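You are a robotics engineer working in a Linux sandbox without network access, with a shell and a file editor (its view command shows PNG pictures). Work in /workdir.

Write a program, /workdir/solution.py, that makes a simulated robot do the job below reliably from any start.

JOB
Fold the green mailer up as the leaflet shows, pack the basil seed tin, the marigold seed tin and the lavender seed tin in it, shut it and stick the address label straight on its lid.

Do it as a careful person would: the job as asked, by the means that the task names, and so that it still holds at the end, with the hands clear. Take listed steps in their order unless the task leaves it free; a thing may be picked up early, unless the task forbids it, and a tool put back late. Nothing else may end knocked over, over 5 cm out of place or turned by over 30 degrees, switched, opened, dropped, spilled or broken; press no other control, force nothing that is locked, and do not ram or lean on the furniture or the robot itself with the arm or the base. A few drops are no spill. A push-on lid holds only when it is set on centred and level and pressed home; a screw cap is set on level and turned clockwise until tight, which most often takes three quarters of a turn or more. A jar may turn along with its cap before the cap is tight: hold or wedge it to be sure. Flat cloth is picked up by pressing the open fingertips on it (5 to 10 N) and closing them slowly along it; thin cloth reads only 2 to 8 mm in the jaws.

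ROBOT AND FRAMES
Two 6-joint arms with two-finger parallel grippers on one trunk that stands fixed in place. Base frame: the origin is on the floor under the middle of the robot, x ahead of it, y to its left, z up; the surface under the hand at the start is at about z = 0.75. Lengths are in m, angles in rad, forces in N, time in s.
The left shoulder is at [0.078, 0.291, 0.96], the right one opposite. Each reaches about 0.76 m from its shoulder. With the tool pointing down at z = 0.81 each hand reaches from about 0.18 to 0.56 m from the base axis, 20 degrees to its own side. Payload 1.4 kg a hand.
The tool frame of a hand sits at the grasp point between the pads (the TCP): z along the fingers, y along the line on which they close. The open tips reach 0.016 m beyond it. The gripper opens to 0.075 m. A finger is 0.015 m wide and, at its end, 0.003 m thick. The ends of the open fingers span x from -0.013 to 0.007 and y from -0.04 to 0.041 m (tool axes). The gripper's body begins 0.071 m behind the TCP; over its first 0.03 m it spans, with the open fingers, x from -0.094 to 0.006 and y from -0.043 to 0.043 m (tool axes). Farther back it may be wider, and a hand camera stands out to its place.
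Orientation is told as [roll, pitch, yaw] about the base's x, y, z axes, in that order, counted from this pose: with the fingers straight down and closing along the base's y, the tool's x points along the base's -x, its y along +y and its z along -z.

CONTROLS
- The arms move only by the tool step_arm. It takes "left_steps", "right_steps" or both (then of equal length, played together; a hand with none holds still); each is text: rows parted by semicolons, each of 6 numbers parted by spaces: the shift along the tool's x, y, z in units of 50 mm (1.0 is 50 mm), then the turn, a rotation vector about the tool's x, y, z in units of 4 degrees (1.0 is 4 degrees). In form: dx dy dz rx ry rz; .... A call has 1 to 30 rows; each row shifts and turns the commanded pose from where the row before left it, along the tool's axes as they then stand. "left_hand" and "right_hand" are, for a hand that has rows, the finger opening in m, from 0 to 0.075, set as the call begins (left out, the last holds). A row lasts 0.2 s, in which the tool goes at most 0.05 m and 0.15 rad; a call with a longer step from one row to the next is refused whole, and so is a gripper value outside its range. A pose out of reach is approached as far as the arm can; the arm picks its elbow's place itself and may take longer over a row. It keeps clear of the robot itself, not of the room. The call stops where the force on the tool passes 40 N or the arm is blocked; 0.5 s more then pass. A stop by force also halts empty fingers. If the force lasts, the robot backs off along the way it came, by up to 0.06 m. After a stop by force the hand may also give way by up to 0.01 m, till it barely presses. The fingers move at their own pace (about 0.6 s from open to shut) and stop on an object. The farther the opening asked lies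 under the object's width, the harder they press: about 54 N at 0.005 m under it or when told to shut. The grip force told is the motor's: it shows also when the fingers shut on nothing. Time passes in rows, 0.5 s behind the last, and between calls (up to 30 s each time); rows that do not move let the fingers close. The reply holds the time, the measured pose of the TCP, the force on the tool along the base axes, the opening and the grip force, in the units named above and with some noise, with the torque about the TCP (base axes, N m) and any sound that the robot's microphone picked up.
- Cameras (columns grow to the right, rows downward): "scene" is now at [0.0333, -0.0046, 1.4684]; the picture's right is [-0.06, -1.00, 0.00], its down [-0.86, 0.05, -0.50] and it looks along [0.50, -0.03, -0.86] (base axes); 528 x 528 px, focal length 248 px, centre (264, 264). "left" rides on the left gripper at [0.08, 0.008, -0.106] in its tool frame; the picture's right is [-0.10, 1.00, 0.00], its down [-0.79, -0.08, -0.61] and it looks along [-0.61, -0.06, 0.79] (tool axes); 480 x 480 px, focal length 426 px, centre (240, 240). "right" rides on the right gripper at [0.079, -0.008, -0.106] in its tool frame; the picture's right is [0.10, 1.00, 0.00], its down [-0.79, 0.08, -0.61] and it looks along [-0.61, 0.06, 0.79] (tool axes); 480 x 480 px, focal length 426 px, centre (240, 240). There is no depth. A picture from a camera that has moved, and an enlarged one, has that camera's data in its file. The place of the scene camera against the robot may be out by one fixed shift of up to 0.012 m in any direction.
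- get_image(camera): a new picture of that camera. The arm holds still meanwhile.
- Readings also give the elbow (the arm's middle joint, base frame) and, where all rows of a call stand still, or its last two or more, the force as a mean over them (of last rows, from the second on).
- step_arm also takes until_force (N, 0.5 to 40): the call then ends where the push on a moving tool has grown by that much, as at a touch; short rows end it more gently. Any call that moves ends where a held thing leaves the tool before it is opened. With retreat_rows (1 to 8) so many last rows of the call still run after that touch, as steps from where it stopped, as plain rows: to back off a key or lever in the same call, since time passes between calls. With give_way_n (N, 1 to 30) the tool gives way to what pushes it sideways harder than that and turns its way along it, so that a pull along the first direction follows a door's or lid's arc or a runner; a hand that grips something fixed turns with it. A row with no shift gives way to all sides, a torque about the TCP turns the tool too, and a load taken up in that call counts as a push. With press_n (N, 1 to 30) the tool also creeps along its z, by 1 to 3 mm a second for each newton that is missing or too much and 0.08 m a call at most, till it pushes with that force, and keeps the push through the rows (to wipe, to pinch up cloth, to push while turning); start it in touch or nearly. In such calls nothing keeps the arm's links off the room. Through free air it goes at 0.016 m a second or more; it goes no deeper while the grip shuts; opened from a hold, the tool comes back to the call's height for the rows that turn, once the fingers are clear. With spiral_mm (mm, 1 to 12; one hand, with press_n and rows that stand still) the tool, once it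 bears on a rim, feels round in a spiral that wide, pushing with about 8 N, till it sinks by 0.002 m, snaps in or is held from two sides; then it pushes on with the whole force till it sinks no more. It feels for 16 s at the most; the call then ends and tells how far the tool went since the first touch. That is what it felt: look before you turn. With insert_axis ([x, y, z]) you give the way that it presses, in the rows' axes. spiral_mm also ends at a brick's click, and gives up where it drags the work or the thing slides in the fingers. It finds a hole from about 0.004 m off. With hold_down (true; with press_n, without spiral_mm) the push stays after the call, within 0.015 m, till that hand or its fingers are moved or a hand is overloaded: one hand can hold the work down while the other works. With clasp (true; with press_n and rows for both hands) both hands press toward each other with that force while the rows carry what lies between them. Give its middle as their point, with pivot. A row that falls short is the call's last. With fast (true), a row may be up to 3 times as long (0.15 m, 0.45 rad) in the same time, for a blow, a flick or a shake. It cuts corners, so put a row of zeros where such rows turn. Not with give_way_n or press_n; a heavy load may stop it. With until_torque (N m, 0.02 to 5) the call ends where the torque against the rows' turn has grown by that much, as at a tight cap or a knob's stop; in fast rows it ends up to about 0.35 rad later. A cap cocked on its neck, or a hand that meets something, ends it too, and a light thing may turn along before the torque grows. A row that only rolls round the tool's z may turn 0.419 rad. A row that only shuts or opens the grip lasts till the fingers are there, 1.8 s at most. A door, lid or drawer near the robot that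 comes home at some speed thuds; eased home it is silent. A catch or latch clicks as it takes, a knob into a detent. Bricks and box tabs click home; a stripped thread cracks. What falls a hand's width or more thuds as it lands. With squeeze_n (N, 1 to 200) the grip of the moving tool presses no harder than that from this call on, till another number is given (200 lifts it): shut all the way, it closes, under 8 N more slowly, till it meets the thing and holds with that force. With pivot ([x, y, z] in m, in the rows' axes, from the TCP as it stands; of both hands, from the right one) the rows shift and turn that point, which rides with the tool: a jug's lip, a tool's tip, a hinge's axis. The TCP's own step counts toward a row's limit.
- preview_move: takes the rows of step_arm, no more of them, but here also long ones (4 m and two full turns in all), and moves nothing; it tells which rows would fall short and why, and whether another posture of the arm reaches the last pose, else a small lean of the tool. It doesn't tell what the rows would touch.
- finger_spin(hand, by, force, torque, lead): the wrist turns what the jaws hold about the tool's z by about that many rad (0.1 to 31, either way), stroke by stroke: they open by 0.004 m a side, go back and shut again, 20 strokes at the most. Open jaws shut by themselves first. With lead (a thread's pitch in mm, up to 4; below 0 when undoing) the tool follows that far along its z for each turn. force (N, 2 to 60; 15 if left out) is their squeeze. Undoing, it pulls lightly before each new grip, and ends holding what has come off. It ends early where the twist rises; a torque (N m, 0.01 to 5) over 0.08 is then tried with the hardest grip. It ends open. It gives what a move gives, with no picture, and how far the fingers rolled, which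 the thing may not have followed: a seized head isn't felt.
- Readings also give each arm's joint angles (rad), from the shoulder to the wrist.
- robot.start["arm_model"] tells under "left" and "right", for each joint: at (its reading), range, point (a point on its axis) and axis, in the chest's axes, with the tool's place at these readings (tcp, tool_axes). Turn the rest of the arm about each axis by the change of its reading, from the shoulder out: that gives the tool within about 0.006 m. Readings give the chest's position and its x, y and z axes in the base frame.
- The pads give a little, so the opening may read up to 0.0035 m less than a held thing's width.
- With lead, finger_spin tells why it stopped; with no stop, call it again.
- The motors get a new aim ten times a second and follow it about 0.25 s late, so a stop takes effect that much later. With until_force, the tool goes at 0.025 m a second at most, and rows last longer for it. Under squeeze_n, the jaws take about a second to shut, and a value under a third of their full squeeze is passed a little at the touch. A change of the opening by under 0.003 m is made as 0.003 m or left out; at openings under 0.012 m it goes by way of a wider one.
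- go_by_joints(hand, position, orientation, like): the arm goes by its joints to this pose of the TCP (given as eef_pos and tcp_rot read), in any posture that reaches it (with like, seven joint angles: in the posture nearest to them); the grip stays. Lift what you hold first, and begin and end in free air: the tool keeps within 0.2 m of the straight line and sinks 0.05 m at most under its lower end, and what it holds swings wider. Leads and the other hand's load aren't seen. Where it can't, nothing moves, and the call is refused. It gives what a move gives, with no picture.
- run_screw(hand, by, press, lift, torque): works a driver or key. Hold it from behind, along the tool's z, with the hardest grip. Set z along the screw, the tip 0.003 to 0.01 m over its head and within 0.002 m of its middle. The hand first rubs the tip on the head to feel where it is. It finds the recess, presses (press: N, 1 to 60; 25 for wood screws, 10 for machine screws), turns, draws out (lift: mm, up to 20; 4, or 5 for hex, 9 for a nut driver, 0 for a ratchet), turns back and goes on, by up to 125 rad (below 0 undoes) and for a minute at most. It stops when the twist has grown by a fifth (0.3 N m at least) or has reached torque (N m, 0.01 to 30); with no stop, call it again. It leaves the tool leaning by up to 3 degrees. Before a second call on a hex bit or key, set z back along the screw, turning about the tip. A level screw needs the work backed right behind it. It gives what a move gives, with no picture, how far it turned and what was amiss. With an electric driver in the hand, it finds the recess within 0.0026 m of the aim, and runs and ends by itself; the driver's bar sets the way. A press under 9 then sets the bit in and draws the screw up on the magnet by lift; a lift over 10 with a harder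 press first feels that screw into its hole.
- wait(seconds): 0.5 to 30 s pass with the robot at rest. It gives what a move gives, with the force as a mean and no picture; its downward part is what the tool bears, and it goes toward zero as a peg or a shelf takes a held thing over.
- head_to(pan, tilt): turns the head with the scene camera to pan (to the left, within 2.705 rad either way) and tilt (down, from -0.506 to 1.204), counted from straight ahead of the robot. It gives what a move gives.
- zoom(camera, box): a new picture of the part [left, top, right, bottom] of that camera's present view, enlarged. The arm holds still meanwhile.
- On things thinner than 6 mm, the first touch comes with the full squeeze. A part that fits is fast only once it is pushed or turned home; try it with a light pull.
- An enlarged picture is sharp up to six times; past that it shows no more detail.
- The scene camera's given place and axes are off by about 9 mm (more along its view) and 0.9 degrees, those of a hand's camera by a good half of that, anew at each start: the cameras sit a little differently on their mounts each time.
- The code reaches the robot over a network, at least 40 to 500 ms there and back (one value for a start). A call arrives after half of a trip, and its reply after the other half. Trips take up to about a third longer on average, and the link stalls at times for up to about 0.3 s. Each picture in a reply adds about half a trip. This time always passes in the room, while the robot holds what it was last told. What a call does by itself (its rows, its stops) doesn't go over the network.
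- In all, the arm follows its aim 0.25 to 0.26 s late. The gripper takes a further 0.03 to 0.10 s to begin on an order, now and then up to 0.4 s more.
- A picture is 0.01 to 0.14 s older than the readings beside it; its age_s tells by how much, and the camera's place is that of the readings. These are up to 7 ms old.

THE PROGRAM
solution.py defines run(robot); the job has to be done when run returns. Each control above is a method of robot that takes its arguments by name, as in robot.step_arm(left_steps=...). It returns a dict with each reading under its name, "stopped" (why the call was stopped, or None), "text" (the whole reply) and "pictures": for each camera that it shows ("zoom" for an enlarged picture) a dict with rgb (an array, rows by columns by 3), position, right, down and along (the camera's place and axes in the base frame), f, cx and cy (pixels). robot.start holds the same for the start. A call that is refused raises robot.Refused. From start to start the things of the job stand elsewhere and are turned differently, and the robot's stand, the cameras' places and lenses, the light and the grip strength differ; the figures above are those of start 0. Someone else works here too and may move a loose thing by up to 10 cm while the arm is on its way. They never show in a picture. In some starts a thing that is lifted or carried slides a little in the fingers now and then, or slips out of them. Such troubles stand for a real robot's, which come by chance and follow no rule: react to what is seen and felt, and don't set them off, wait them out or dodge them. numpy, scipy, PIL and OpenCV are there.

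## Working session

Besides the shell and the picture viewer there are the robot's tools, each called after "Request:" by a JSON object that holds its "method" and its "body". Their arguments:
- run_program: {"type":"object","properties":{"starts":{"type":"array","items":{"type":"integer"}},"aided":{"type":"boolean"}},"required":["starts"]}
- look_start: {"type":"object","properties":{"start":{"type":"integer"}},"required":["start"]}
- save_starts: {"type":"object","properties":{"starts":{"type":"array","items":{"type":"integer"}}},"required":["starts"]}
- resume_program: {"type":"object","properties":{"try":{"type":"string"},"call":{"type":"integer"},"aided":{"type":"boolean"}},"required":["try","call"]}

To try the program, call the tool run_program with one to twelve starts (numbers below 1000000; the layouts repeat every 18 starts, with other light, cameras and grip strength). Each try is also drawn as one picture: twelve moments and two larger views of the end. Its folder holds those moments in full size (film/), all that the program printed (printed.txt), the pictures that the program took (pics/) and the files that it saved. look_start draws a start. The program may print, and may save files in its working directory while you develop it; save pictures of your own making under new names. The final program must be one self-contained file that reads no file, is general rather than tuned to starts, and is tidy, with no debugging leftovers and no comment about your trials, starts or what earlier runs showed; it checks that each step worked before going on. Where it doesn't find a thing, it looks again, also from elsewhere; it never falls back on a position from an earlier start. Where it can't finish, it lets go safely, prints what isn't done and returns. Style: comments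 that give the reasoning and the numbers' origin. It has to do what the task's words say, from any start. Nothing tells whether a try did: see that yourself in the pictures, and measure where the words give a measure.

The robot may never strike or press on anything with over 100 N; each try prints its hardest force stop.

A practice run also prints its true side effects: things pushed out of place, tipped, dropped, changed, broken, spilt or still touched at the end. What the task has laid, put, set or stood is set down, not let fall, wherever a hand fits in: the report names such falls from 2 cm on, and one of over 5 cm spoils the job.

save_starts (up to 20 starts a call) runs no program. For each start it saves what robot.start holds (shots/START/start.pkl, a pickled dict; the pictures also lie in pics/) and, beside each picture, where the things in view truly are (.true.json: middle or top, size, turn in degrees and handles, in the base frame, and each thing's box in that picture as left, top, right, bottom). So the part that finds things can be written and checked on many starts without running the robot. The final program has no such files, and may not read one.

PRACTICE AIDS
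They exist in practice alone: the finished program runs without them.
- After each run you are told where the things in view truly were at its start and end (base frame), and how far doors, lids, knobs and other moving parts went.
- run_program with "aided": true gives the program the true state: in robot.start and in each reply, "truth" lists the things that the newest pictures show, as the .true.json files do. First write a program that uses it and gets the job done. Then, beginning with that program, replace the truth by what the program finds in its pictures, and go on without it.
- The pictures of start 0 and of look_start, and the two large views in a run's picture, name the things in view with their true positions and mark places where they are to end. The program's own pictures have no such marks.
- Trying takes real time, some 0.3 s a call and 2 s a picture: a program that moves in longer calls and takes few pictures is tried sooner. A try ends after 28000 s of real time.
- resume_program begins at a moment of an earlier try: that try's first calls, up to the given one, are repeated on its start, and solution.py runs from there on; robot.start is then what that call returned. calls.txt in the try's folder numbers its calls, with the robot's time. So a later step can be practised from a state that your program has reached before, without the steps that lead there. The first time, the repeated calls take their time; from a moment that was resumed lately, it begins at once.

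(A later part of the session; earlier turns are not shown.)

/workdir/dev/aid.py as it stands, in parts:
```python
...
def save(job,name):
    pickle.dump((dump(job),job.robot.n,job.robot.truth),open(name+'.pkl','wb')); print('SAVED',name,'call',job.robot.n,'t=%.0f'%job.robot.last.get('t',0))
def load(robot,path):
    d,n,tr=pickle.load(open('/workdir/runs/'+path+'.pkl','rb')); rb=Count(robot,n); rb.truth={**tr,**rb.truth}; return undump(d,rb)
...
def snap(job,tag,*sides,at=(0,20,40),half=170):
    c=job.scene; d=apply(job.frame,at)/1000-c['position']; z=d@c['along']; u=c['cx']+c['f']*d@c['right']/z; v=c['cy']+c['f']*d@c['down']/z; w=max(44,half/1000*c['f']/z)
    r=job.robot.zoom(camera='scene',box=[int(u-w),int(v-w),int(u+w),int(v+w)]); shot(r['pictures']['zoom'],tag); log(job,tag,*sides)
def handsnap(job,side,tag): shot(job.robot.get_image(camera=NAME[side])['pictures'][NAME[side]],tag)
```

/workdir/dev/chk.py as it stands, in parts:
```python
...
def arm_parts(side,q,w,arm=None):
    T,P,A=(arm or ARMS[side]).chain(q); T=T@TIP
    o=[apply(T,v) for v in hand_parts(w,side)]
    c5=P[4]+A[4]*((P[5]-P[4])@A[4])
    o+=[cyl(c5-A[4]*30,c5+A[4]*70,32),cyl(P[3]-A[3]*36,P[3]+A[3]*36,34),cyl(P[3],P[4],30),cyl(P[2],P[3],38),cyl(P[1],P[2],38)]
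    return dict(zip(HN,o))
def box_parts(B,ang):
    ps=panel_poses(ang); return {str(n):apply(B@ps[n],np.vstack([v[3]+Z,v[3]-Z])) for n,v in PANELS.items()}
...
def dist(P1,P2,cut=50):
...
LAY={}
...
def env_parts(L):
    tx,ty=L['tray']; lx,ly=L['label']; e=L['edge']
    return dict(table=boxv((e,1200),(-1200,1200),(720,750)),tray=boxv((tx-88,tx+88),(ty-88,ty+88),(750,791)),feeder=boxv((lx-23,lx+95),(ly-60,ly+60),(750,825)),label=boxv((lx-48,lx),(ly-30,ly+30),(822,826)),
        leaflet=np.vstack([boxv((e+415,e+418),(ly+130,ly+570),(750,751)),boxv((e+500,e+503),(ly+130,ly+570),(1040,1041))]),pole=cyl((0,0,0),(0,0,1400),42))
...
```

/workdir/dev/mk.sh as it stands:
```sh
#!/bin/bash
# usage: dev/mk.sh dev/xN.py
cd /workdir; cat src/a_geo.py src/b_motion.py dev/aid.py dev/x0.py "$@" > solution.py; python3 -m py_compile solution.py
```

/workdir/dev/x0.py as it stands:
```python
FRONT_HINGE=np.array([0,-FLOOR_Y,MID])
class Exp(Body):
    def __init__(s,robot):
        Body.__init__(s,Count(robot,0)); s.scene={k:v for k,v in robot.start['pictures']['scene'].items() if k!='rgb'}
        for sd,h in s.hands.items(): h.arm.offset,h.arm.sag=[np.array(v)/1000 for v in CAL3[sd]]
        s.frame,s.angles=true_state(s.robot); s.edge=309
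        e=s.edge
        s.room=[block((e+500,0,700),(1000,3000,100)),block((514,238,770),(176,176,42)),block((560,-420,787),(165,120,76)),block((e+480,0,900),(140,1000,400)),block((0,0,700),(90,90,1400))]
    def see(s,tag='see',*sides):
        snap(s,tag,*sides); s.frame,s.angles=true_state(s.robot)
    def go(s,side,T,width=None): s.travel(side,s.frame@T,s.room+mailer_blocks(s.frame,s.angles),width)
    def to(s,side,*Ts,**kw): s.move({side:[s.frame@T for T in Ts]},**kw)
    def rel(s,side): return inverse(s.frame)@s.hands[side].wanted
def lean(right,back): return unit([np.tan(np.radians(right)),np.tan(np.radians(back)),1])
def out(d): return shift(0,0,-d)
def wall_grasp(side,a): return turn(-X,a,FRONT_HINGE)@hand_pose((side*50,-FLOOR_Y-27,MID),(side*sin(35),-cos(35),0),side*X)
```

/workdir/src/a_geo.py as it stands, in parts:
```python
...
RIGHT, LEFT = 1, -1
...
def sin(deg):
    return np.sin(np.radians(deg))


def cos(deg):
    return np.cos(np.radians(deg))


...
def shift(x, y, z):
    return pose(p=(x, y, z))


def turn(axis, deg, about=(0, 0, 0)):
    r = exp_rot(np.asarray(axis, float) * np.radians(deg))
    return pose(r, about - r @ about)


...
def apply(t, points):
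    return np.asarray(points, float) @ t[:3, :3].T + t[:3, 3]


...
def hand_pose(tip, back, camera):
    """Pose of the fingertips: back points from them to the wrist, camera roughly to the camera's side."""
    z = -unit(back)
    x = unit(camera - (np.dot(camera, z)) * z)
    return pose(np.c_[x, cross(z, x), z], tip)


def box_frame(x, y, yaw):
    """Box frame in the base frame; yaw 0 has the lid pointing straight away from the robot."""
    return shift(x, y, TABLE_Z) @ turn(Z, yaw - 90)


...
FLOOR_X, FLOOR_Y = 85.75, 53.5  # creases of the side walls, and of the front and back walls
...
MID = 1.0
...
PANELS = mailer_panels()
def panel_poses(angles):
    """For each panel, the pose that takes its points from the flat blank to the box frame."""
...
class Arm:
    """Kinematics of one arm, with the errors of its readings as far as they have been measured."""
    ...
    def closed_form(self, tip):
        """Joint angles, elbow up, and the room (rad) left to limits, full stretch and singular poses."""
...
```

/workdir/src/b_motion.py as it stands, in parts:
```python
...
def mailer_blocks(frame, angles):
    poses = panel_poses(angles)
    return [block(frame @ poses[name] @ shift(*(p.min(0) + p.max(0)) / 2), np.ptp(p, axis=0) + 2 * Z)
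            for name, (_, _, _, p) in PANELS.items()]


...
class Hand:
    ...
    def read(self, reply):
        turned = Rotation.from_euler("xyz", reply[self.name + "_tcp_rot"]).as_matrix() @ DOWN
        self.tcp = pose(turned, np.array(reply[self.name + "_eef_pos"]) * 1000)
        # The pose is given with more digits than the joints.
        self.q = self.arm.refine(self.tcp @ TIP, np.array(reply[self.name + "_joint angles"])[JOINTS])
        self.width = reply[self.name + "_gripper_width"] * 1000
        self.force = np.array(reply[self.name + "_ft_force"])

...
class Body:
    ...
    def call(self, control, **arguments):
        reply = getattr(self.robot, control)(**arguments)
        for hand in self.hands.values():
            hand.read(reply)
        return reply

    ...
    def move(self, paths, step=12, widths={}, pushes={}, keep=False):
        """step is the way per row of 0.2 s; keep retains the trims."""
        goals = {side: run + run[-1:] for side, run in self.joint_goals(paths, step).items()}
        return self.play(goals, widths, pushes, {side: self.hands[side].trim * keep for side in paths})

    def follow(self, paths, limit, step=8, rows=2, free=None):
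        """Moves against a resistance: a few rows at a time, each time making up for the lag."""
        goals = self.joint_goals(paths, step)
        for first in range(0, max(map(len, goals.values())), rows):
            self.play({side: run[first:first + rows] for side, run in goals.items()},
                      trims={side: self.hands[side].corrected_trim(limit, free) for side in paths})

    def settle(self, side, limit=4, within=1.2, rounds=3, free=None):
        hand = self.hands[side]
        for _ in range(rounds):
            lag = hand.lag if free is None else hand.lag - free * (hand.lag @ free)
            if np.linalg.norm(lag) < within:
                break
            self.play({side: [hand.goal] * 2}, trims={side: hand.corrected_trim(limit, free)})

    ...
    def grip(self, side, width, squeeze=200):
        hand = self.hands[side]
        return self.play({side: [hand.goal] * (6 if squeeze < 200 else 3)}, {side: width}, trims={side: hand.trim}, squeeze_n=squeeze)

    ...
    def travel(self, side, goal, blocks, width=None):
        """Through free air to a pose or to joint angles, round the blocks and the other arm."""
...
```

```bash
cd /workdir; cat > dev/x3.py <<'EOF'
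def run(robot):
    j=load(robot,'024_start3/s3'); F=j.frame
    j.to(LEFT,wall_grasp(LEFT,80)); j.grip(LEFT,30); snap(j,'released',LEFT); j.grip(LEFT,0)
    for z in (15,30,60,90,130):
        j.to(LEFT,shift(0,0,z)@wall_grasp(LEFT,86)); snap(j,'lift%d'%z,LEFT,half=250,at=(0,60,30))
        print({n[13:]:t['centre'][2] for n,t in j.robot.truth.items() if n.endswith(('lid','flap','back wall'))})
    for a in (60,40):
        j.to(LEFT,shift(0,0,90)@wall_grasp(LEFT,a)); snap(j,'tilt%d'%a,LEFT,half=250,at=(0,60,30))
        print({n[13:]:t['centre'][2] for n,t in j.robot.truth.items() if n.endswith(('lid','flap','back wall'))})
    j.to(LEFT,shift(0,0,30)@wall_grasp(LEFT,80),wall_grasp(LEFT,80)); j.grip(LEFT,30); snap(j,'released',LEFT)
EOF
dev/mk.sh dev/x3.py
```

```text
(no output)
```

Request:
{"method": "resume_program", "body": {"try": "runs/024_start3", "call": 65, "aided": true}}

```text
start 3: the program ran to its end; ended at 121 s after 21 calls; force stops 0; side effects: none; picture: runs/025_start3/film.png
truly, at the start (base frame, m): green mailer middle [0.461, -0.066, 0.751], turned -93.0 degrees; basil seed tin middle [0.474, 0.274, 0.782], turned -87.0 degrees; green mailer inside top [0.465, -0.066, 0.752], turned -93.0 degrees; marigold seed tin middle [0.478, 0.198, 0.782], turned -87.0 degrees; lavender seed tin middle [0.55, 0.278, 0.782], turned -87.0 degrees; address label middle [0.524, -0.42, 0.825], turned -90.0 degrees; label feeder middle [0.56, -0.42, 0.787], turned -90.0 degrees; green mailer right inner wall middle [0.453, -0.231, 0.751], turned to 0.0 degrees (shut 90.0, open 0.0); green mailer right front ear middle [0.379, -0.168, 0.751], turned to -0.0 degrees (shut 90.0, open 0.0); green mailer right wall top middle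 [0.454, -0.204, 0.751], turned to 0.0 degrees (shut 90.0, open 0.0); seed tin tray middle [0.514, 0.238, 0.765], turned -87.0 degrees; green mailer right outer wall middle [0.455, -0.177, 0.751], turned to -0.0 degrees (shut 90.0, open 0.0); tomato seed tin middle [0.554, 0.202, 0.782], turned -87.0 degrees; green mailer right back ear middle [0.532, -0.176, 0.751], turned to 0.0 degrees (shut 90.0, open 0.0)
truly, at the end (base frame, m): green mailer middle [0.396, -0.036, 0.751], turned -130.0 degrees; basil seed tin middle [0.474, 0.274, 0.782], turned -87.0 degrees; green mailer inside top [0.399, -0.039, 0.752], turned -130.0 degrees; marigold seed tin middle [0.478, 0.198, 0.782], turned -87.0 degrees; address label middle [0.524, -0.42, 0.825], turned -90.0 degrees; green mailer front wall middle [0.352, 0.001, 0.775], turned to 81.1 degrees (shut 90.0, open 0.0); green mailer left outer wall middle [0.468, 0.049, 0.751], turned to 0.3 degrees (shut 90.0, open 0.0); green mailer left wall top middle [0.485, 0.069, 0.751], turned to -0.0 degrees (shut 90.0, open 0.0); green mailer left inner wall middle [0.503, 0.09, 0.751], turned to -0.0 degrees (shut 90.0, open 0.0); green mailer left back ear middle [0.524, -0.004, 0.751], turned to 0.2 degrees (shut 90.0, open 0.0); green mailer back wall middle [0.456, -0.087, 0.751], turned to -0.0 degrees (shut 90.0, open 0.0); green mailer right front ear middle [0.282, -0.079, 0.774], turned to -4.5 degrees (shut 90.0, open 0.0); green mailer right outer wall middle [0.325, -0.121, 0.751], turned to 0.4 degrees (shut 90.0, open 0.0); green mailer right wall top middle [0.307, -0.142, 0.751], turned to 0.0 degrees (shut 90.0, open 0.0); green mailer right back ear middle [0.386, -0.167, 0.751], turned to 0.4 degrees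 (shut 90.0, open 0.0); green mailer left lid wing middle [0.579, -0.065, 0.751], turned to 0.1 degrees (shut 90.0, open 0.0)
truly, parts that move: green mailer right inner wall turns from 90 (shut) to 0 (open) degrees: 0 at the start, 0 to 0 on the way, 0 at the end; green mailer right front ear turns from 90 (shut) to 0 (open) degrees: -0 at the start, -4.5 to -0 on the way, -4.5 at the end; green mailer right wall top turns from 90 (shut) to 0 (open) degrees: 0 at the start, 0 to 0 on the way, 0 at the end; green mailer right outer wall turns from 90 (shut) to 0 (open) degrees: -0 at the start, -0 to 0.4 on the way, 0.4 at the end; green mailer right back ear turns from 90 (shut) to 0 (open) degrees: 0 at the start, 0 to 0.4 on the way, 0.4 at the end; green mailer left outer wall turns from 90 (shut) to 0 (open) degrees: 0 at the start, 0 to 0.3 on the way, 0.3 at the end; green mailer front wall turns from 90 (shut) to 0 (open) degrees: 86 at the start, 46 to 86 on the way, 81.1 at the end; green mailer back wall turns from 90 (shut) to 0 (open) degrees: -0 at the start, -0.3 to 0.9 on the way, -0 at the end
released L p=[-50 -61  26] lag=[0 2 1] rot=0 F=[ 0 -1  0] w=30.2 | Rfe=-4 front=80 Lfe=-4 | box [-3  2  1] yaw -40 tilt 0
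lift15 L p=[-52 -54  43] lag=[ 2 -1  0] rot=0 F=[ 1 -2 -1] w=1.4 | Rfe=-4 front=82 Lfe=-4 | box [-5  3 13] yaw -40 tilt 4
{'back wall': 0.758, 'lid': 0.751}
lift30 L p=[-51 -58  54] lag=[1 2 4] rot=0 F=[-1  0 -2] w=1.4 | Rfe=-4 front=82 Lfe=-4 | box [-4  0 20] yaw -40 tilt 6
{'back wall': 0.763, 'lid': 0.751}
lift60 L p=[-51 -58  83] lag=[1 2 5] rot=0 F=[ 0  1 -1] w=1.4 | Rfe=-4 front=76 Lfe=-4 | box [-4  0 45] yaw -40 tilt 11
{'back wall': 0.78, 'lid': 0.751}
lift90 L p=[-51 -57 113] lag=[1 2 5] rot=0 F=[-1  0 -2] w=1.4 | Rfe=-4 front=70 Lfe=-4 | box [-4 -1 69] yaw -40 tilt 17
{'back wall': 0.797, 'lid': 0.751}
lift130 L p=[-51 -58 152] lag=[1 2 6] rot=1 F=[ 0  1 -1] w=1.4 | Rfe=-4 front=63 Lfe=-4 | box [ -5  -4 102] yaw -40 tilt 24
{'back wall': 0.819, 'lid': 0.751}
tilt60 L p=[-50 -72 110] lag=[0 5 4] rot=1 F=[-1  2  0] w=1.4 | Rfe=-4 front=48 Lfe=-4 | box [ 0 -4 73] yaw -41 tilt 14
{'back wall': 0.804, 'lid': 0.751}
tilt40 L p=[-50 -80 101] lag=[0 5 7] rot=2 F=[ 0 -1  0] w=1.4 | Rfe=-4 front=46 Lfe=-4 | box [ 1 -4 88] yaw -40 tilt 4
{'back wall': 0.844, 'lid': 0.751}
released L p=[-50 -62  24] lag=[0 3 3] rot=1 F=[-1  0  0] w=30.2 | Rfe=-4 front=81 Lfe=-4 | box [-4 -2  1] yaw -40 tilt 0
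```

```bash
cd /workdir; cat >> dev/x0.py <<'EOF'
LID_GRASP=hand_pose((64,150,MID),(cos(25),sin(25),0),-Y)
def lid_grasp(back,lid=0): return panel_poses({'back':back,'lid':lid})['lid']@LID_GRASP
EOF
cat > dev/x4.py <<'EOF'
def run(robot):
    j=load(robot,'024_start3/s3'); F=j.frame
    j.to(LEFT,shift(0,0,70)@wall_grasp(LEFT,40)); j.settle(LEFT); snap(j,'lifted',LEFT,half=250,at=(0,60,30))
    print({n[13:]:t['centre'][2] for n,t in j.robot.truth.items() if n.endswith(('lid','flap','back wall'))})
    up=shift(0,0,70)@turn(X,4,FRONT_HINGE)
    j.travel(RIGHT,F@up@lid_grasp(0)@out(85),j.room+mailer_blocks(F@up,{'front':45}),60)
    j.to(RIGHT,up@lid_grasp(0)); j.settle(RIGHT); snap(j,'straddle',RIGHT,half=250,at=(0,60,30)); handsnap(j,RIGHT,'R')
    j.grip(RIGHT,0); snap(j,'pinch',RIGHT,half=250,at=(0,60,30))
    def both(z,a,b,l=0): return {LEFT:F@shift(0,0,z)@wall_grasp(LEFT,a),RIGHT:F@shift(0,0,z)@lid_grasp(b,l)}
    def path(*keys):
        K=np.array(keys,float); P=[both(*(K[i]+(K[i+1]-K[i])*f)) for i in range(len(K)-1) for f in np.linspace(0,1,7)[1:]]
        return {s:[p[s] for p in P] for s in(LEFT,RIGHT)}
    j.move(path((70,45,0,0),(0,86,45,0))); snap(j,'down',LEFT,RIGHT)
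    save(j,'s4')
    j.follow(path((0,86,45,0),(0,86,90,0)),limit=10,step=12); snap(j,'b90',LEFT,RIGHT)
    j.follow(path((0,86,90,0),(0,86,115,-20)),limit=10); snap(j,'b115',LEFT,RIGHT)
    j.follow(path((0,86,115,-20),(0,86,140,-40)),limit=12); snap(j,'b140',LEFT,RIGHT)
    j.settle(RIGHT,limit=12); j.call('wait',seconds=10); snap(j,'b140',LEFT,RIGHT)
    j.move(path((0,86,140,-40),(0,86,88,-15))); snap(j,'b88',LEFT,RIGHT)
    j.grip(RIGHT,40); j.to(RIGHT,j.rel(RIGHT)@out(80)); snap(j,'off',LEFT,RIGHT)
    save(j,'s5')
EOF
dev/mk.sh dev/x4.py
```

```text
(no output)
```

Request:
{"method": "resume_program", "body": {"try": "runs/024_start3", "call": 65, "aided": true}}

```text
start 3: the program crashed; ended at 102 s after 4 calls; force stops 0; side effects: sp mailer front is still touched; sp mailer does not stay where it was left; picture: runs/026_start3/film.png
truly, at the start (base frame, m): green mailer middle [0.461, -0.066, 0.751], turned -93.0 degrees; basil seed tin middle [0.474, 0.274, 0.782], turned -87.0 degrees; green mailer inside top [0.465, -0.066, 0.752], turned -93.0 degrees; marigold seed tin middle [0.478, 0.198, 0.782], turned -87.0 degrees; lavender seed tin middle [0.55, 0.278, 0.782], turned -87.0 degrees; address label middle [0.524, -0.42, 0.825], turned -90.0 degrees; label feeder middle [0.56, -0.42, 0.787], turned -90.0 degrees; green mailer right inner wall middle [0.453, -0.231, 0.751], turned to 0.0 degrees (shut 90.0, open 0.0); green mailer right front ear middle [0.379, -0.168, 0.751], turned to -0.0 degrees (shut 90.0, open 0.0); green mailer right wall top middle [0.454, -0.204, 0.751], turned to 0.0 degrees (shut 90.0, open 0.0); seed tin tray middle [0.514, 0.238, 0.765], turned -87.0 degrees; green mailer right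 outer wall middle [0.455, -0.177, 0.751], turned to -0.0 degrees (shut 90.0, open 0.0); tomato seed tin middle [0.554, 0.202, 0.782], turned -87.0 degrees; green mailer right back ear middle [0.532, -0.176, 0.751], turned to 0.0 degrees (shut 90.0, open 0.0)
truly, at the end (base frame, m): green mailer middle [0.393, -0.04, 0.826], turned -131.0 degrees; green mailer inside top [0.396, -0.043, 0.828], turned -131.0 degrees; marigold seed tin middle [0.478, 0.198, 0.782], turned -87.0 degrees; address label middle [0.524, -0.42, 0.825], turned -90.0 degrees; green mailer left front ear middle [0.408, 0.087, 0.834], turned to -4.4 degrees (shut 90.0, open 0.0); green mailer front wall middle [0.339, 0.007, 0.837], turned to 46.0 degrees (shut 90.0, open 0.0); green mailer left outer wall middle [0.466, 0.044, 0.826], turned to 0.3 degrees (shut 90.0, open 0.0); green mailer left wall top middle [0.484, 0.064, 0.826], turned to -0.0 degrees (shut 90.0, open 0.0); green mailer left inner wall middle [0.501, 0.084, 0.826], turned to -0.0 degrees (shut 90.0, open 0.0); green mailer left back ear middle [0.521, -0.01, 0.833], turned to 0.2 degrees (shut 90.0, open 0.0); green mailer right front ear middle [0.269, -0.074, 0.835], turned to -4.5 degrees (shut 90.0, open 0.0); green mailer back wall middle [0.452, -0.092, 0.834], turned to -0.3 degrees (shut 90.0, open 0.0); green mailer right outer wall middle [0.321, -0.124, 0.827], turned to 0.4 degrees (shut 90.0, open 0.0); green mailer right wall top middle [0.303, -0.145, 0.827], turned to 0.0 degrees (shut 90.0, open 0.0); green mailer right back ear middle [0.381, -0.171, 0.835], turned to 0.4 degrees (shut 90.0, open 0.0); tomato seed tin middle [0.554, 0.202, 0.782], turned -87.0 degrees
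truly, parts that move: green mailer right inner wall turns from 90 (shut) to 0 (open) degrees: 0 at the start, 0 to 0 on the way, -0 at the end; green mailer right front ear turns from 90 (shut) to 0 (open) degrees: -0 at the start, -4.5 to -0 on the way, -4.5 at the end; green mailer right wall top turns from 90 (shut) to 0 (open) degrees: 0 at the start, 0 to 0 on the way, 0 at the end; green mailer right outer wall turns from 90 (shut) to 0 (open) degrees: -0 at the start, -0 to 0.4 on the way, 0.4 at the end; green mailer right back ear turns from 90 (shut) to 0 (open) degrees: 0 at the start, 0 to 0.4 on the way, 0.4 at the end; green mailer left front ear turns from 90 (shut) to 0 (open) degrees: -4.4 at the start, -4.4 to -4.4 on the way, -4.4 at the end; green mailer front wall turns from 90 (shut) to 0 (open) degrees: 51.7 at the start, 46 to 51.7 on the way, 46 at the end; green mailer left outer wall turns from 90 (shut) to 0 (open) degrees: 0.3 at the start, 0.3 to 0.3 on the way, 0.3 at the end
lifted L p=[-50 -75  88] lag=[0 1 0] rot=0 F=[ 1 -1  0] w=1.4 | Rfe=-4 front=46 Lfe=-4 | box [ 1 -2 76] yaw -41 tilt 6
{'back wall': 0.834, 'lid': 0.751}
Traceback (most recent call last):
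  File "solution.py", line 609, in run
    j.travel(RIGHT,F@up@lid_grasp(0)@out(85),j.room+mailer_blocks(F@up,{'front':45}),60)
    ~~~~~~~~^^^^^^^^^^^^^^^^^^^^^^^^^^^^^^^^^^^^^^^^^^^^^^^^^^^^^^^^^^^^^^^^^^^^^^^^^^^^
  File "solution.py", line 511, in travel
    goal = hand.arm.solve(goal) if np.ndim(goal) == 2 else np.array(goal, float)
           ~~~~~~~~~~~~~~^^^^^^
  File "solution.py", line 260, in solve
    raise Trouble(f"the {self.name} hand can't reach {np.round(tip[:3, 3])}")
<run_path>.Trouble: the right hand can't reach [ 446. -267.  838.]
```

```bash
cd /workdir; cat > dev/off.py <<'EOF'
# offline helpers: library + layouts
import pickle,json,itertools
exec(open('/workdir/src/a_geo.py').read()+open('/workdir/src/b_motion.py').read())
exec(open('/workdir/dev/x0.py').read())
import sys; sys.path.insert(0,'/workdir/dev')
from chk import LAY,arm_parts,box_parts,env_parts,dist,draw
_st=pickle.load(open('/workdir/shots/3/start.pkl','rb'))
ARMS={s:Arm(_st,s) for s in(1,-1)}
np.set_printoptions(precision=2,suppress=True,linewidth=200)
def rooms(F,needs): return [ARMS[s].closed_form(F@T)[1] for s,T in needs]
def table(needs,xs,ys,yaws):
    for x in xs:
        print('x',x,'  (rows y, cols yaw %s)'%(list(yaws),))
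        for y in ys: print('   %5d'%y,' '.join('%5.2f'%min(rooms(box_frame(x,y,a),needs)) for a in yaws))
EOF
cat > /tmp/t.py <<'EOF'
exec(open('/workdir/dev/off.py').read())
for t in (5,25):
    up=shift(0,0,70)@turn(X,t,FRONT_HINGE)
    print('tilt',t)
    table([(LEFT,up@wall_grasp(LEFT,46)),(RIGHT,up@lid_grasp(0)),(RIGHT,up@lid_grasp(0)@out(85))],(280,340,400),(-120,-60,0,60,120),range(-80,-9,10))
print('down')
table([(LEFT,wall_grasp(LEFT,86)),(RIGHT,lid_grasp(45)),(RIGHT,lid_grasp(90)),(RIGHT,lid_grasp(140,-40)),(RIGHT,lid_grasp(88,-15)@out(80))],(280,340,400,440),(-200,-140,-80,-20,40),range(-70,11,10))
EOF
python3 /tmp/t.py
```

```text
tilt 5
x 280   (rows y, cols yaw [-80, -70, -60, -50, -40, -30, -20, -10])
    -120 -0.61 -0.22 -0.12 -0.22 -0.40 -0.62 -0.98 -1.11
     -60 -2.77 -1.06 -0.43 -0.20 -0.24 -0.46 -0.74 -1.09
       0 -2.54 -1.48 -0.93 -0.49 -0.10 -0.30 -0.61 -1.07
      60 -2.78 -2.51 -1.25 -0.65 -0.26 -0.20 -0.41 -1.01
     120 -2.67 -2.59 -1.42 -0.96 -0.94 -0.52 -0.20 -0.79
x 340   (rows y, cols yaw [-80, -70, -60, -50, -40, -30, -20, -10])
    -120 -0.83 -0.39 -0.21 -0.34 -0.59 -1.08 -1.10 -1.13
     -60 -1.30 -0.78 -0.36 -0.14 -0.39 -0.72 -1.08 -1.11
       0 -2.61 -1.06 -0.63 -0.23 -0.17 -0.51 -1.03 -1.08
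      60 -2.46 -1.48 -1.01 -0.66 -0.24 -0.21 -0.89 -1.03
     120 -2.81 -1.47 -0.90 -1.07 -0.78 -0.36 -0.21 -0.88
x 400   (rows y, cols yaw [-80, -70, -60, -50, -40, -30, -20, -10])
    -120 -0.87 -0.52 -0.15 -0.47 -0.96 -1.08 -1.15 -1.61
     -60 -1.08 -0.77 -0.40 -0.17 -0.59 -1.04 -1.09 -1.48
       0 -1.44 -1.03 -0.70 -0.31 -0.21 -0.91 -1.04 -1.41
      60 -1.56 -0.96 -1.01 -0.67 -0.28 -0.21 -0.90 -1.40
     120 -1.35 -0.96 -0.89 -1.03 -0.69 -0.28 -0.21 -1.42
tilt 25
x 280   (rows y, cols yaw [-80, -70, -60, -50, -40, -30, -20, -10])
    -120 -0.76 -0.14 -0.06 -0.15 -0.28 -0.44 -0.64 -0.97
     -60 -0.86 -0.66 -0.04 -0.03 -0.46 -0.60 -0.44 -0.74
       0 -0.87 -0.78 -0.75 -0.07 -0.70 -1.40 -1.25 -0.56
      60 -0.28 -0.79 -0.56 -1.03 -0.33 -2.38 -2.22 -2.62
     120 -0.16 -0.23 -0.20 -0.30 -0.47 -0.82 -1.14 -1.85
x 340   (rows y, cols yaw [-80, -70, -60, -50, -40, -30, -20, -10])
    -120 -1.01 -0.35 -0.04 -0.08 -0.31 -0.57 -1.05 -1.08
     -60 -0.72 -0.88 -0.22 -0.04 -0.06 -0.29 -0.68 -1.01
       0 -0.66 -0.72 -0.87 -0.19 -0.07 -0.50 -0.74 -0.89
      60 -0.53 -0.36 -0.63 -1.01 -0.28 -0.37 -1.35 -1.45
     120 -0.20 -0.18 -0.28 -0.48 -0.85 -0.59 -1.02 -2.34
x 400   (rows y, cols yaw [-80, -70, -60, -50, -40, -30, -20, -10])
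    -120 -0.98 -0.54 -0.06 -0.05 -0.35 -0.93 -1.01 -1.19
     -60 -0.63 -1.03 -0.37 -0.07 -0.04 -0.43 -0.90 -1.05
       0 -0.38 -0.68 -0.94 -0.28 -0.06 -0.06 -0.68 -0.96
      60 -0.26 -0.38 -0.67 -0.94 -0.25 -0.06 -0.38 -0.87
     120 -0.39 -0.19 -0.35 -0.62 -1.03 -0.31 -0.06 -0.87
down
x 280   (rows y, cols yaw [-70, -60, -50, -40, -30, -20, -10, 0, 10])
    -200 -0.60 -1.01 -0.22 -0.05 -0.08 -0.14 -0.34 -0.51 -0.68
    -140 -0.38 -0.24 -0.63 -0.25 -0.14  0.08 -0.02 -0.25 -0.52
     -80 -0.68 -0.35 -0.23 -0.27 -0.21 -0.07  0.11 -0.03 -0.38
     -20 -1.69 -0.37 -0.09 -0.09 -0.09 -0.03  0.06  0.09 -0.21
      40 -1.04 -0.48 -0.09 -0.01  0.09  0.12  0.07  0.05  0.03
x 340   (rows y, cols yaw [-70, -60, -50, -40, -30, -20, -10, 0, 10])
    -200 -0.44 -0.28 -0.17  0.01  0.11 -0.19 -0.53 -0.78 -0.84
    -140 -0.17 -0.22 -0.21 -0.11  0.05  0.13 -0.23 -0.69 -0.77
     -80 -0.23 -0.08 -0.10 -0.08  0.01  0.07  0.10 -0.48 -0.67
     -20 -0.42 -0.14  0.00  0.06  0.09  0.06  0.06 -0.11 -0.59
      40 -0.46 -0.29 -0.10  0.12  0.22  0.12  0.06  0.06 -0.61
x 400   (rows y, cols yaw [-70, -60, -50, -40, -30, -20, -10, 0, 10])
    -200 -0.82 -0.55 -0.29  0.07  0.02 -0.57 -0.69 -0.94 -1.21
    -140 -0.52 -0.27  0.02  0.05  0.07 -0.05 -0.55 -0.82 -1.14
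     -80 -0.28 -0.08  0.09  0.10  0.06  0.06 -0.35 -0.74 -1.12
     -20 -0.39 -0.21 -0.01  0.21  0.11  0.06  0.06 -0.67 -1.13
      40 -0.51 -0.34 -0.16  0.04  0.20  0.10  0.06 -0.60 -1.16
x 440   (rows y, cols yaw [-70, -60, -50, -40, -30, -20, -10, 0, 10])
    -200 -1.11 -0.82 -0.55 -0.30 -0.12 -0.58 -0.96 -1.30 -1.59
    -140 -0.80 -0.54 -0.29  0.06  0.06 -0.35 -0.79 -1.18 -1.53
     -80 -0.55 -0.31  0.08  0.11  0.06  0.06 -0.63 -1.09 -1.50
     -20 -0.42 -0.25 -0.05  0.16  0.11  0.06 -0.47 -1.03 -1.52
      40 -0.53 -0.37 -0.19  0.01  0.19  0.10 -0.33 -0.96 -1.56
```

```bash
cd /workdir; cat > /tmp/t.py <<'EOF'
exec(open('/workdir/dev/off.py').read())
from scipy.optimize import minimize
P=np.vstack([v[3] for k,v in PANELS.items() if 'front' not in str(k)])
def frame(p): return box_frame(p[0],p[1],p[2])@shift(0,0,p[3])@turn(Y,-p[5])@turn(X,p[4],FRONT_HINGE)
def needs(p,g):
    G=hand_pose((64,150,MID),(cos(g),sin(g),0),-Y)
    return [(LEFT,wall_grasp(LEFT,86-40*cos(p[4]))),(RIGHT,G),(RIGHT,G@out(70))]
rng=np.random.default_rng(0)
for g in (10,25,40):
  for y in(-150,-20):
   for zmax in(0,60,120):
    best=None
    def cost(v):
        p=[v[0]*10+370,y,v[1]*3,0,v[2]*3,v[3]*3]; low=apply(frame(p),P)[:,2].min()-750; p[3]=zmax-low
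        r=rooms(frame(p),needs(p,g)); cost.p=p; cost.r=r
        return -min(r)+.002*max(0,abs(v[0])-4)**2+1e-4*v[3]**2
    for k in range(5):
        r=minimize(cost,rng.normal(size=4)*[2,5,5,4]+[0,-12,10,3],method='Nelder-Mead',options=dict(maxfev=250,initial_simplex=None))
        if best is None or r.fun<best[0]: cost(r.x); best=(r.fun,np.round(cost.p),np.array(cost.r))
    print(g,y,zmax,best[1:])
# label
for x,y in((373,-427),(424,-320),(424,-520),(474,-370),(524,-470),(574,-320),(574,-470)):
    print(x,y)
    for az in (-40,0,40):
      print('  az',az,[ [round(ARMS[1].closed_form(hand_pose((x-30,y,825),(-cos(e)*cos(az),cos(e)*sin(az),sin(e)),s*np.array([sin(az),cos(az),0])))[1],2) for s in(1,-1)] for e in(0,15,30,45)])
EOF
python3 /tmp/t.py | sed 's/np.float64//g'
```

```text
10 -150 0 (array([ 350., -150.,  -36.,  116.,   -4.,   36.]), array([0.36, 0.36, 0.36]))
10 -150 60 (array([ 368., -150.,  -43.,  159.,   10.,   32.]), array([0.34, 0.36, 0.34]))
10 -150 120 (array([ 378., -150.,  -49.,  203.,   25.,   27.]), array([0.32, 0.39, 0.32]))
10 -20 0 (array([377., -20., -15., 130., -15.,  35.]), array([0.32, 0.32, 0.32]))
10 -20 60 (array([368., -20., -20., 180., -10.,  34.]), array([0.31, 0.33, 0.31]))
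10 -20 120 (array([432., -20., -30., 202.,  21.,  27.]), array([0.33, 0.39, 0.33]))
25 -150 0 (array([ 371., -150.,  -50.,   75.,   16.,   24.]), array([0.25, 0.25, 0.25]))
25 -150 60 (array([ 388., -150.,  -53.,  115.,   30.,   18.]), array([0.25, 0.27, 0.25]))
25 -150 120 (array([ 416., -150.,  -54.,  156.,   44.,   12.]), array([0.26, 0.34, 0.26]))
25 -20 0 (array([404., -20., -32.,  82.,   8.,  26.]), array([0.22, 0.22, 0.22]))
25 -20 60 (array([370., -20., -36., 132.,  14.,  23.]), array([0.22, 0.24, 0.22]))
25 -20 120 (array([372., -20., -44., 131.,  42.,   5.]), array([0.2 , 0.34, 0.2 ]))
40 -150 0 (array([ 404., -150.,  -56.,   19.,   37.,    7.]), array([0.24, 0.24, 0.24]))
40 -150 60 (array([ 383., -150.,  -58.,   60.,   47.,    0.]), array([0.25, 0.26, 0.25]))
40 -150 120 (array([ 369., -150.,  -60.,  135.,   70.,   -6.]), array([0.22, 0.46, 0.22]))
40 -20 0 (array([421., -20., -42.,  28.,  28.,  10.]), array([0.19, 0.19, 0.2 ]))
40 -20 60 (array([418., -20., -42.,  72.,  36.,   5.]), array([0.21, 0.22, 0.21]))
40 -20 120 (array([358., -20., -45., 133.,  35.,   5.]), array([0.2 , 0.23, 0.2 ]))
373 -427
  az -40 [[(-0.33), (-0.05)], [(0.04), (-0.49)], [(0.28), (-0.89)], [(0.54), (-1.04)]]
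  az 0 [[(-0.92), (-1.39)], [(-0.09), (-0.9)], [(0.22), (-0.06)], [(0.38), (0.12)]]
  az 40 [[(-1.45), (-1.08)], [(-1.06), (-0.41)], [(-0.09), (0.11)], [(0.11), (0.28)]]
424 -320
  az -40 [[(-0.48), (-0.93)], [(0.1), (-0.13)], [(0.35), (-0.34)], [(0.61), (-0.37)]]
  az 0 [[(-1.14), (-1.22)], [(-0.61), (-0.73)], [(0.08), (0.04)], [(0.27), (0.23)]]
  az 40 [[(-1.05), (-0.59)], [(-0.2), (0.19)], [(-0.12), (0.41)], [(-0.18), (0.62)]]
424 -520
  az -40 [[(-0.88), (-0.41)], [(0.05), (-0.47)], [(0.28), (-0.83)], [(0.54), (-1.02)]]
  az 0 [[(-0.38), (-0.72)], [(0.34), (-0.04)], [(0.52), (0.03)], [(0.73), (-0.06)]]
  az 40 [[(-0.82), (-0.72)], [(-0.29), (-0.17)], [(0.28), (0.35)], [(0.47), (0.54)]]
474 -370
  az -40 [[(-0.2), (-0.56)], [(0.08), (-0.25)], [(0.33), (-0.46)], [(0.59), (-0.5)]]
  az 0 [[(-0.72), (-0.89)], [(-0.16), (-0.35)], [(0.35), (0.24)], [(0.53), (0.42)]]
  az 40 [[(-0.81), (-0.47)], [(-0.16), (0.26)], [(0.1), (0.56)], [(0.02), (0.74)]]
524 -470
  az -40 [[(-0.16), (-0.14)], [(0.03), (-0.62)], [(0.29), (-0.74)], [(0.56), (-0.73)]]
  az 0 [[(-0.28), (-0.48)], [(0.28), (0.05)], [(0.76), (0.26)], [(0.9), (0.2)]]
  az 40 [[(-0.49), (-0.3)], [(0.03), (0.24)], [(0.31), (0.74)], [(0.26), (0.9)]]
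574 -320
  az -40 [[(0.02), (-0.27)], [(0.27), (0.11)], [(0.45), (-0.13)], [(0.68), (-0.23)]]
  az 0 [[(-0.36), (-0.39)], [(0.12), (0.09)], [(0.59), (0.53)], [(0.62), (0.54)]]
  az 40 [[(-0.31), (-0.03)], [(0.18), (0.35)], [(-0.02), (0.52)], [(-0.12), (0.72)]]
574 -470
  az -40 [[(-0.09), (-0.05)], [(0.06), (-0.39)], [(0.31), (-0.6)], [(0.57), (-0.64)]]
  az 0 [[(-0.12), (-0.29)], [(0.38), (0.2)], [(0.81), (0.3)], [(0.89), (0.24)]]
  az 40 [[(-0.29), (-0.11)], [(0.21), (0.4)], [(0.28), (0.8)], [(0.22), (0.91)]]
```

```bash
cd /workdir; sed -i 's/^LID_GRASP=.*/LID_GRASP=hand_pose((63,163,MID),(cos(48),sin(48),0),X)/' dev/x0.py; cat > /tmp/t.py <<'EOF'
exec(open('/workdir/dev/off.py').read())
for z,t,roll in ((40,30,8),(40,40,8),(55,25,15)):
    up=shift(0,0,z)@turn(Y,-roll)@turn(X,t,FRONT_HINGE); a=86-40*cos(t)
    print('tilt',z,t,roll)
    table([(LEFT,up@wall_grasp(LEFT,a)),(RIGHT,up@lid_grasp(0)),(RIGHT,up@lid_grasp(0)@out(70))],(320,400),(-180,-120,-60,0,60),range(-70,-9,10))
    F=box_frame(400,-60,-45); q=ARMS[-1].closed_form(F@up@wall_grasp(LEFT,a))[0]
    print(dist(arm_parts(-1,q,2),{'t':env_parts(LAY[3])['table']+[-300,0,0]}), dist(box_parts(F@up,{'front':a}),env_parts(LAY[3])))
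print('down')
table([(LEFT,wall_grasp(LEFT,86)),(RIGHT,lid_grasp(55)),(RIGHT,lid_grasp(90)),(RIGHT,lid_grasp(140,-40)),(RIGHT,lid_grasp(88,-15)@out(60))],(280,340,400,440),(-200,-140,-80,-20,40),range(-70,11,10))
EOF
python3 /tmp/t.py
```

```text
tilt 40 30 8
x 320   (rows y, cols yaw [-70, -60, -50, -40, -30, -20, -10])
    -180 -0.04 -0.19 -0.38 -0.65 -0.90 -0.92 -1.03
    -120 -0.17  0.03 -0.15 -0.39 -0.83 -0.86 -0.95
     -60 -0.90 -0.03 -0.09 -0.53 -0.76 -0.79 -0.92
       0 -0.60 -0.94 -0.03 -0.53 -1.05 -1.22 -1.05
      60 -0.29 -0.49 -0.95 -0.25 -0.99 -2.81 -2.80
x 400   (rows y, cols yaw [-70, -60, -50, -40, -30, -20, -10])
    -180 -0.04 -0.25 -0.74 -0.79 -1.08 -1.45 -1.78
    -120 -0.51  0.04 -0.32 -0.71 -0.90 -1.31 -1.70
     -60 -1.01 -0.28 -0.01 -0.59 -0.77 -1.23 -1.66
       0 -0.55 -1.05 -0.17 -0.22 -0.68 -1.19 -1.68
      60 -0.31 -0.55 -1.06 -0.15 -0.62 -1.18 -1.74
(0.0, 'rail', 't') (10.6, 'floor', 'table')
tilt 40 40 8
x 320   (rows y, cols yaw [-70, -60, -50, -40, -30, -20, -10])
    -180  0.03 -0.09 -0.25 -0.44 -0.77 -0.88 -0.91
    -120 -0.04 -0.06 -0.39 -0.58 -0.64 -0.82 -0.85
     -60 -0.95 -0.01 -0.45 -0.79 -0.96 -0.92 -0.77
       0 -0.33 -1.04 -0.12 -0.88 -1.25 -1.34 -1.17
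      60 -0.08 -0.23 -0.70 -0.09 -1.28 -2.73 -2.76
x 400   (rows y, cols yaw [-70, -60, -50, -40, -30, -20, -10])
    -180 -0.01 -0.08 -0.40 -0.73 -0.81 -1.14 -1.44
    -120 -0.33  0.07 -0.11 -0.63 -0.70 -1.02 -1.37
     -60 -0.84 -0.07  0.02 -0.34 -0.59 -0.95 -1.34
       0 -0.30 -0.97 -0.04 -0.30 -0.67 -0.92 -1.36
      60 -0.20 -0.29 -0.94 -0.04 -0.60 -1.00 -1.43
(0.0, 'rail', 't') (10.8, 'floor', 'table')
tilt 55 25 15
x 320   (rows y, cols yaw [-70, -60, -50, -40, -30, -20, -10])
    -180 -0.10 -0.26 -0.48 -0.86 -0.88 -0.92 -1.19
    -120 -0.14 -0.04 -0.24 -0.52 -0.82 -0.85 -1.13
     -60 -1.01 -0.02 -0.03 -0.49 -0.75 -0.79 -1.11
       0 -0.58 -1.05 -0.03 -0.43 -1.02 -1.26 -1.15
      60 -0.34 -0.49 -0.86 -0.29 -0.85 -2.86 -2.76
x 400   (rows y, cols yaw [-70, -60, -50, -40, -30, -20, -10])
    -180 -0.08 -0.41 -0.74 -0.90 -1.28 -1.64 -1.97
    -120 -0.57 -0.10 -0.65 -0.71 -1.12 -1.52 -1.90
     -60 -0.92 -0.29 -0.20 -0.61 -1.00 -1.45 -1.89
       0 -0.54 -1.01 -0.15 -0.46 -0.92 -1.43 -1.92
      60 -0.35 -0.54 -0.99 -0.31 -0.88 -1.45 -2.01
(0.0, 'rail', 't') (0.0, "('inner', -1)", 'table')
down
x 280   (rows y, cols yaw [-70, -60, -50, -40, -30, -20, -10, 0, 10])
    -200  0.04 -0.01  0.00  0.09  0.19  0.10 -0.04 -0.19 -0.34
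    -140  0.00  0.15  0.10  0.10  0.14  0.22  0.11 -0.07 -0.27
     -80 -0.10  0.11  0.23  0.19  0.19  0.24  0.27  0.04 -0.21
     -20 -0.23 -0.04  0.18  0.34  0.32  0.34  0.39  0.15 -0.19
      40 -0.39 -0.21 -0.01  0.22  0.45  0.41  0.39  0.24 -0.30
x 340   (rows y, cols yaw [-70, -60, -50, -40, -30, -20, -10, 0, 10])
    -200 -0.44  0.11  0.17  0.24  0.16 -0.06 -0.30 -0.62 -0.66
    -140 -0.09  0.12  0.22  0.24  0.31  0.14 -0.12 -0.54 -0.60
     -80 -0.20  0.00  0.22  0.32  0.35  0.33  0.03 -0.45 -0.53
     -20 -0.32 -0.14  0.07  0.30  0.41  0.41  0.18 -0.34 -0.62
      40 -0.46 -0.29 -0.10  0.12  0.36  0.41  0.30 -0.37 -0.75
x 400   (rows y, cols yaw [-70, -60, -50, -40, -30, -20, -10, 0, 10])
    -200 -0.82 -0.55 -0.29  0.28 -0.02 -0.47 -0.57 -0.81 -1.03
    -140 -0.52 -0.27  0.25  0.41  0.22 -0.15 -0.47 -0.76 -1.01
     -80 -0.28 -0.08  0.13  0.36  0.41  0.07 -0.42 -0.75 -1.05
     -20 -0.39 -0.21 -0.01  0.21  0.41  0.26 -0.41 -0.78 -1.14
      40 -0.51 -0.34 -0.16  0.04  0.27  0.41 -0.45 -0.87 -1.27
x 440   (rows y, cols yaw [-70, -60, -50, -40, -30, -20, -10, 0, 10])
    -200 -1.11 -0.82 -0.55 -0.30 -0.35 -0.60 -0.90 -1.17 -1.40
    -140 -0.80 -0.54 -0.29  0.40  0.04 -0.47 -0.81 -1.11 -1.39
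     -80 -0.55 -0.31  0.08  0.30  0.29 -0.38 -0.75 -1.11 -1.43
     -20 -0.42 -0.25 -0.05  0.16  0.40 -0.33 -0.74 -1.14 -1.51
      40 -0.53 -0.37 -0.19  0.01  0.23 -0.34 -0.78 -1.22 -1.64
```

```bash
cd /workdir; cat > /tmp/t.py <<'EOF'
exec(open('/workdir/dev/off.py').read())
from scipy.optimize import minimize
P=np.vstack([v[3] for k,v in PANELS.items() if 'front' not in str(k)])
def frame(p): return box_frame(p[0],p[1],p[2])@shift(0,0,p[3])@turn(Y,-p[5])@turn(X,p[4],FRONT_HINGE)
def WG(a,l): return turn(-X,a,FRONT_HINGE)@hand_pose((-50,-FLOOR_Y-27,MID),(-sin(l),-cos(l),0),-X)
def LG(g,b=0,l=0): return panel_poses({'back':b,'lid':l})['lid']@hand_pose((63,155,MID),(cos(g),sin(g),0),X-Y)
rng=np.random.default_rng(0)
def opt(cost,c,s):
    best=None
    for k in range(4):
        x0=c+rng.normal(size=len(c))*s
        r=minimize(cost,x0,method='Nelder-Mead',options=dict(maxfev=250,initial_simplex=np.vstack([x0,x0+np.diag(s)])))
        if best is None or r.fun<best[0]: cost(r.x); best=(r.fun,np.round(cost.p),np.array(cost.r))
    return best[1:]
for l in (15,35):
 for g in (22,30,38):
  for y in(-170,-20):
    def cost(v):
        p=[v[0],y,v[1],0,-4-.45*v[2],v[2]]; p[3]=750-apply(frame(p),P)[:,2].min()
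        r=rooms(frame(p),[(LEFT,WG(np.clip(v[3],50,95),l)),(RIGHT,LG(g)),(RIGHT,LG(g)@out(65))]); cost.p=p+[v[3]]; cost.r=r
        return -min(r)+2e-5*max(0,v[2]-20)**2*5
    def cost2(v):
        p=[v[0],y,v[1],0,0,0]
        r=rooms(frame(p),[(LEFT,WG(86,l)),(RIGHT,LG(g,70)),(RIGHT,LG(g,140,-50)),(RIGHT,LG(g,88,-15)@out(60))]); cost2.p=p[:3]; cost2.r=r
        return -min(r)+1e-5*(v[0]-400)**2
    print(l,g,y,*opt(cost,np.array([350,-40,28,70.]),np.array([25,10,8,10.])),'| down',*opt(cost2,np.array([400,-35.]),np.array([20,10.])))
EOF
python3 /tmp/t.py | sed 's/np.float64//g'
```

```text
15 22 -170 [ 308. -170.  -60.  140.  -20.   36.   46.] [0.27 0.27 0.27] | down [ 421. -170.  -49.] [0.17 0.25 0.17 0.17]
15 22 -20 [242. -20. -24. 157. -23.  43.  84.] [0.31 0.31 0.32] | down [433. -20. -38.] [0.4  0.46 0.4  0.4 ]
15 30 -170 [ 240. -170.  -74.   91.  -13.   20.   31.] [0.18 0.31 0.18] | down [ 415. -170.  -47.] [0.28 0.31 0.28 0.28]
15 30 -20 [140. -20. -42. 150. -22.  40.  35.] [0.28 0.28 0.27] | down [416. -20. -37.] [0.45 0.49 0.45 0.45]
15 38 -170 [ 215. -170.  -79.   84.  -12.   18.   48.] [0.1  0.32 0.1 ] | down [ 408. -170.  -44.] [0.39 0.4  0.39 0.39]
15 38 -20 [ 78. -20. -36. 135. -20.  35.  94.] [0.38 0.3  0.3 ] | down [397. -20. -35.] [0.52 0.53 0.52 0.52]
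35 22 -170 [ 257. -170.  -61.  102.  -15.   23.   39.] [0.21 0.21 0.21] | down [ 412. -170.  -48.] [0.16 0.23 0.16 0.16]
35 22 -20 [277. -20. -19. 138. -20.  36.  53.] [0.22 0.22 0.22] | down [405. -20. -34.] [0.33 0.41 0.33 0.33]
35 30 -170 [ 200. -170.  -70.   86.  -12.   19.   44.] [0.11 0.34 0.11] | down [ 410. -170.  -46.] [0.27 0.3  0.27 0.27]
35 30 -20 [216. -20. -24. 130. -19.  33. 121.] [0.16 0.16 0.16] | down [391. -20. -33.] [0.39 0.44 0.39 0.39]
35 38 -170 [-262. -170.  -11.   89.  -13.   19.  524.] [0.7  0.33 0.33] | down [ 406. -170.  -44.] [0.39 0.4  0.39 0.39]
35 38 -20 [ 29. -20. -29. 115. -16.  28. 126.] [0.25 0.25 0.38] | down [375. -20. -31.] [0.47 0.49 0.48 0.47]
```

```bash
cd /workdir; cat >> dev/x0.py <<'EOF'
def wing_grasp(back,lid,wing,g=27): return panel_poses({'back':back,'lid':lid,('wing',1):wing})['wing',1]@hand_pose((87,158,MID),(cos(g),sin(g),0),-Y)
def raised(deg): return turn(X,-deg,np.array([0,253.3,0]))
EOF
cat > /tmp/t.py <<'EOF'
exec(open('/workdir/dev/off.py').read())
up=raised(14)
N=[(LEFT,up@wall_grasp(LEFT,85)),(RIGHT,up@wing_grasp(0,0,48)),(RIGHT,shift(45,0,0)@up@wing_grasp(0,0,48))]
table(N,(300,360,420),(-180,-120,-60,0,60),range(-70,-9,10))
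N+=[(LEFT,wall_grasp(LEFT,86))]+[(RIGHT,T) for T in(wing_grasp(20,0,40),wing_grasp(55,0,20),wing_grasp(90,-5,0),wing_grasp(140,-55,0),wing_grasp(85,-20,0)@out(50))]
print('all');table(N,(300,360,420),(-180,-120,-60,0,60),range(-70,-9,10))
EOF
python3 /tmp/t.py
```

```text
x 300   (rows y, cols yaw [-70, -60, -50, -40, -30, -20, -10])
    -180 -0.71 -0.49 -0.27  0.03 -0.22 -0.56 -0.67
    -120 -0.45 -0.18  0.10  0.25  0.01 -0.32 -0.54
     -60 -0.20 -0.01  0.17  0.36  0.21 -0.10 -0.48
       0 -0.17 -0.01  0.16  0.34  0.37  0.07 -0.45
      60 -0.28 -0.15  0.01  0.18  0.33  0.24 -0.48
x 360   (rows y, cols yaw [-70, -60, -50, -40, -30, -20, -10])
    -180 -1.08 -0.85 -0.62 -0.38 -0.51 -0.83 -1.17
    -120 -0.73 -0.53 -0.32  0.06 -0.44 -0.67 -1.03
     -60 -0.52 -0.46 -0.08  0.15 -0.04 -0.56 -0.98
       0 -0.40 -0.19 -0.01  0.17  0.18 -0.50 -0.97
      60 -0.34 -0.21 -0.06  0.11  0.30 -0.48 -1.00
x 420   (rows y, cols yaw [-70, -60, -50, -40, -30, -20, -10])
    -180 -1.50 -1.26 -1.01 -0.76 -0.95 -1.34 -1.74
    -120 -1.15 -0.94 -0.71 -0.48 -0.76 -1.19 -1.60
     -60 -0.86 -0.67 -0.46 -0.32 -0.61 -1.08 -1.54
       0 -0.61 -0.52 -0.46 -0.09 -0.50 -1.02 -1.54
      60 -0.60 -0.57 -0.26 -0.06 -0.43 -1.00 -1.57
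all
x 300   (rows y, cols yaw [-70, -60, -50, -40, -30, -20, -10])
    -180 -0.71 -0.49 -0.27  0.03 -0.22 -0.56 -0.67
    -120 -0.45 -0.19 -0.19 -0.06  0.01 -0.32 -0.54
     -60 -0.53 -0.15 -0.18 -0.12  0.02 -0.10 -0.48
       0 -0.31 -0.13 -0.05 -0.03  0.05  0.07 -0.45
      60 -0.46 -0.30 -0.11  0.10  0.18  0.24 -0.48
x 360   (rows y, cols yaw [-70, -60, -50, -40, -30, -20, -10])
    -180 -1.08 -0.85 -0.62 -0.38 -0.51 -0.83 -1.17
    -120 -0.73 -0.53 -0.32  0.06 -0.44 -0.67 -1.03
     -60 -0.52 -0.46 -0.08  0.09 -0.04 -0.56 -0.98
       0 -0.40 -0.21 -0.01  0.16  0.18 -0.50 -0.97
      60 -0.52 -0.36 -0.18  0.02  0.25 -0.48 -1.00
x 420   (rows y, cols yaw [-70, -60, -50, -40, -30, -20, -10])
    -180 -1.50 -1.26 -1.01 -0.76 -0.95 -1.34 -1.74
    -120 -1.15 -0.94 -0.71 -0.48 -0.76 -1.19 -1.60
     -60 -0.86 -0.67 -0.46 -0.32 -0.61 -1.08 -1.54
       0 -0.61 -0.52 -0.46 -0.09 -0.50 -1.02 -1.54
      60 -0.60 -0.57 -0.26 -0.06 -0.43 -1.00 -1.57
```

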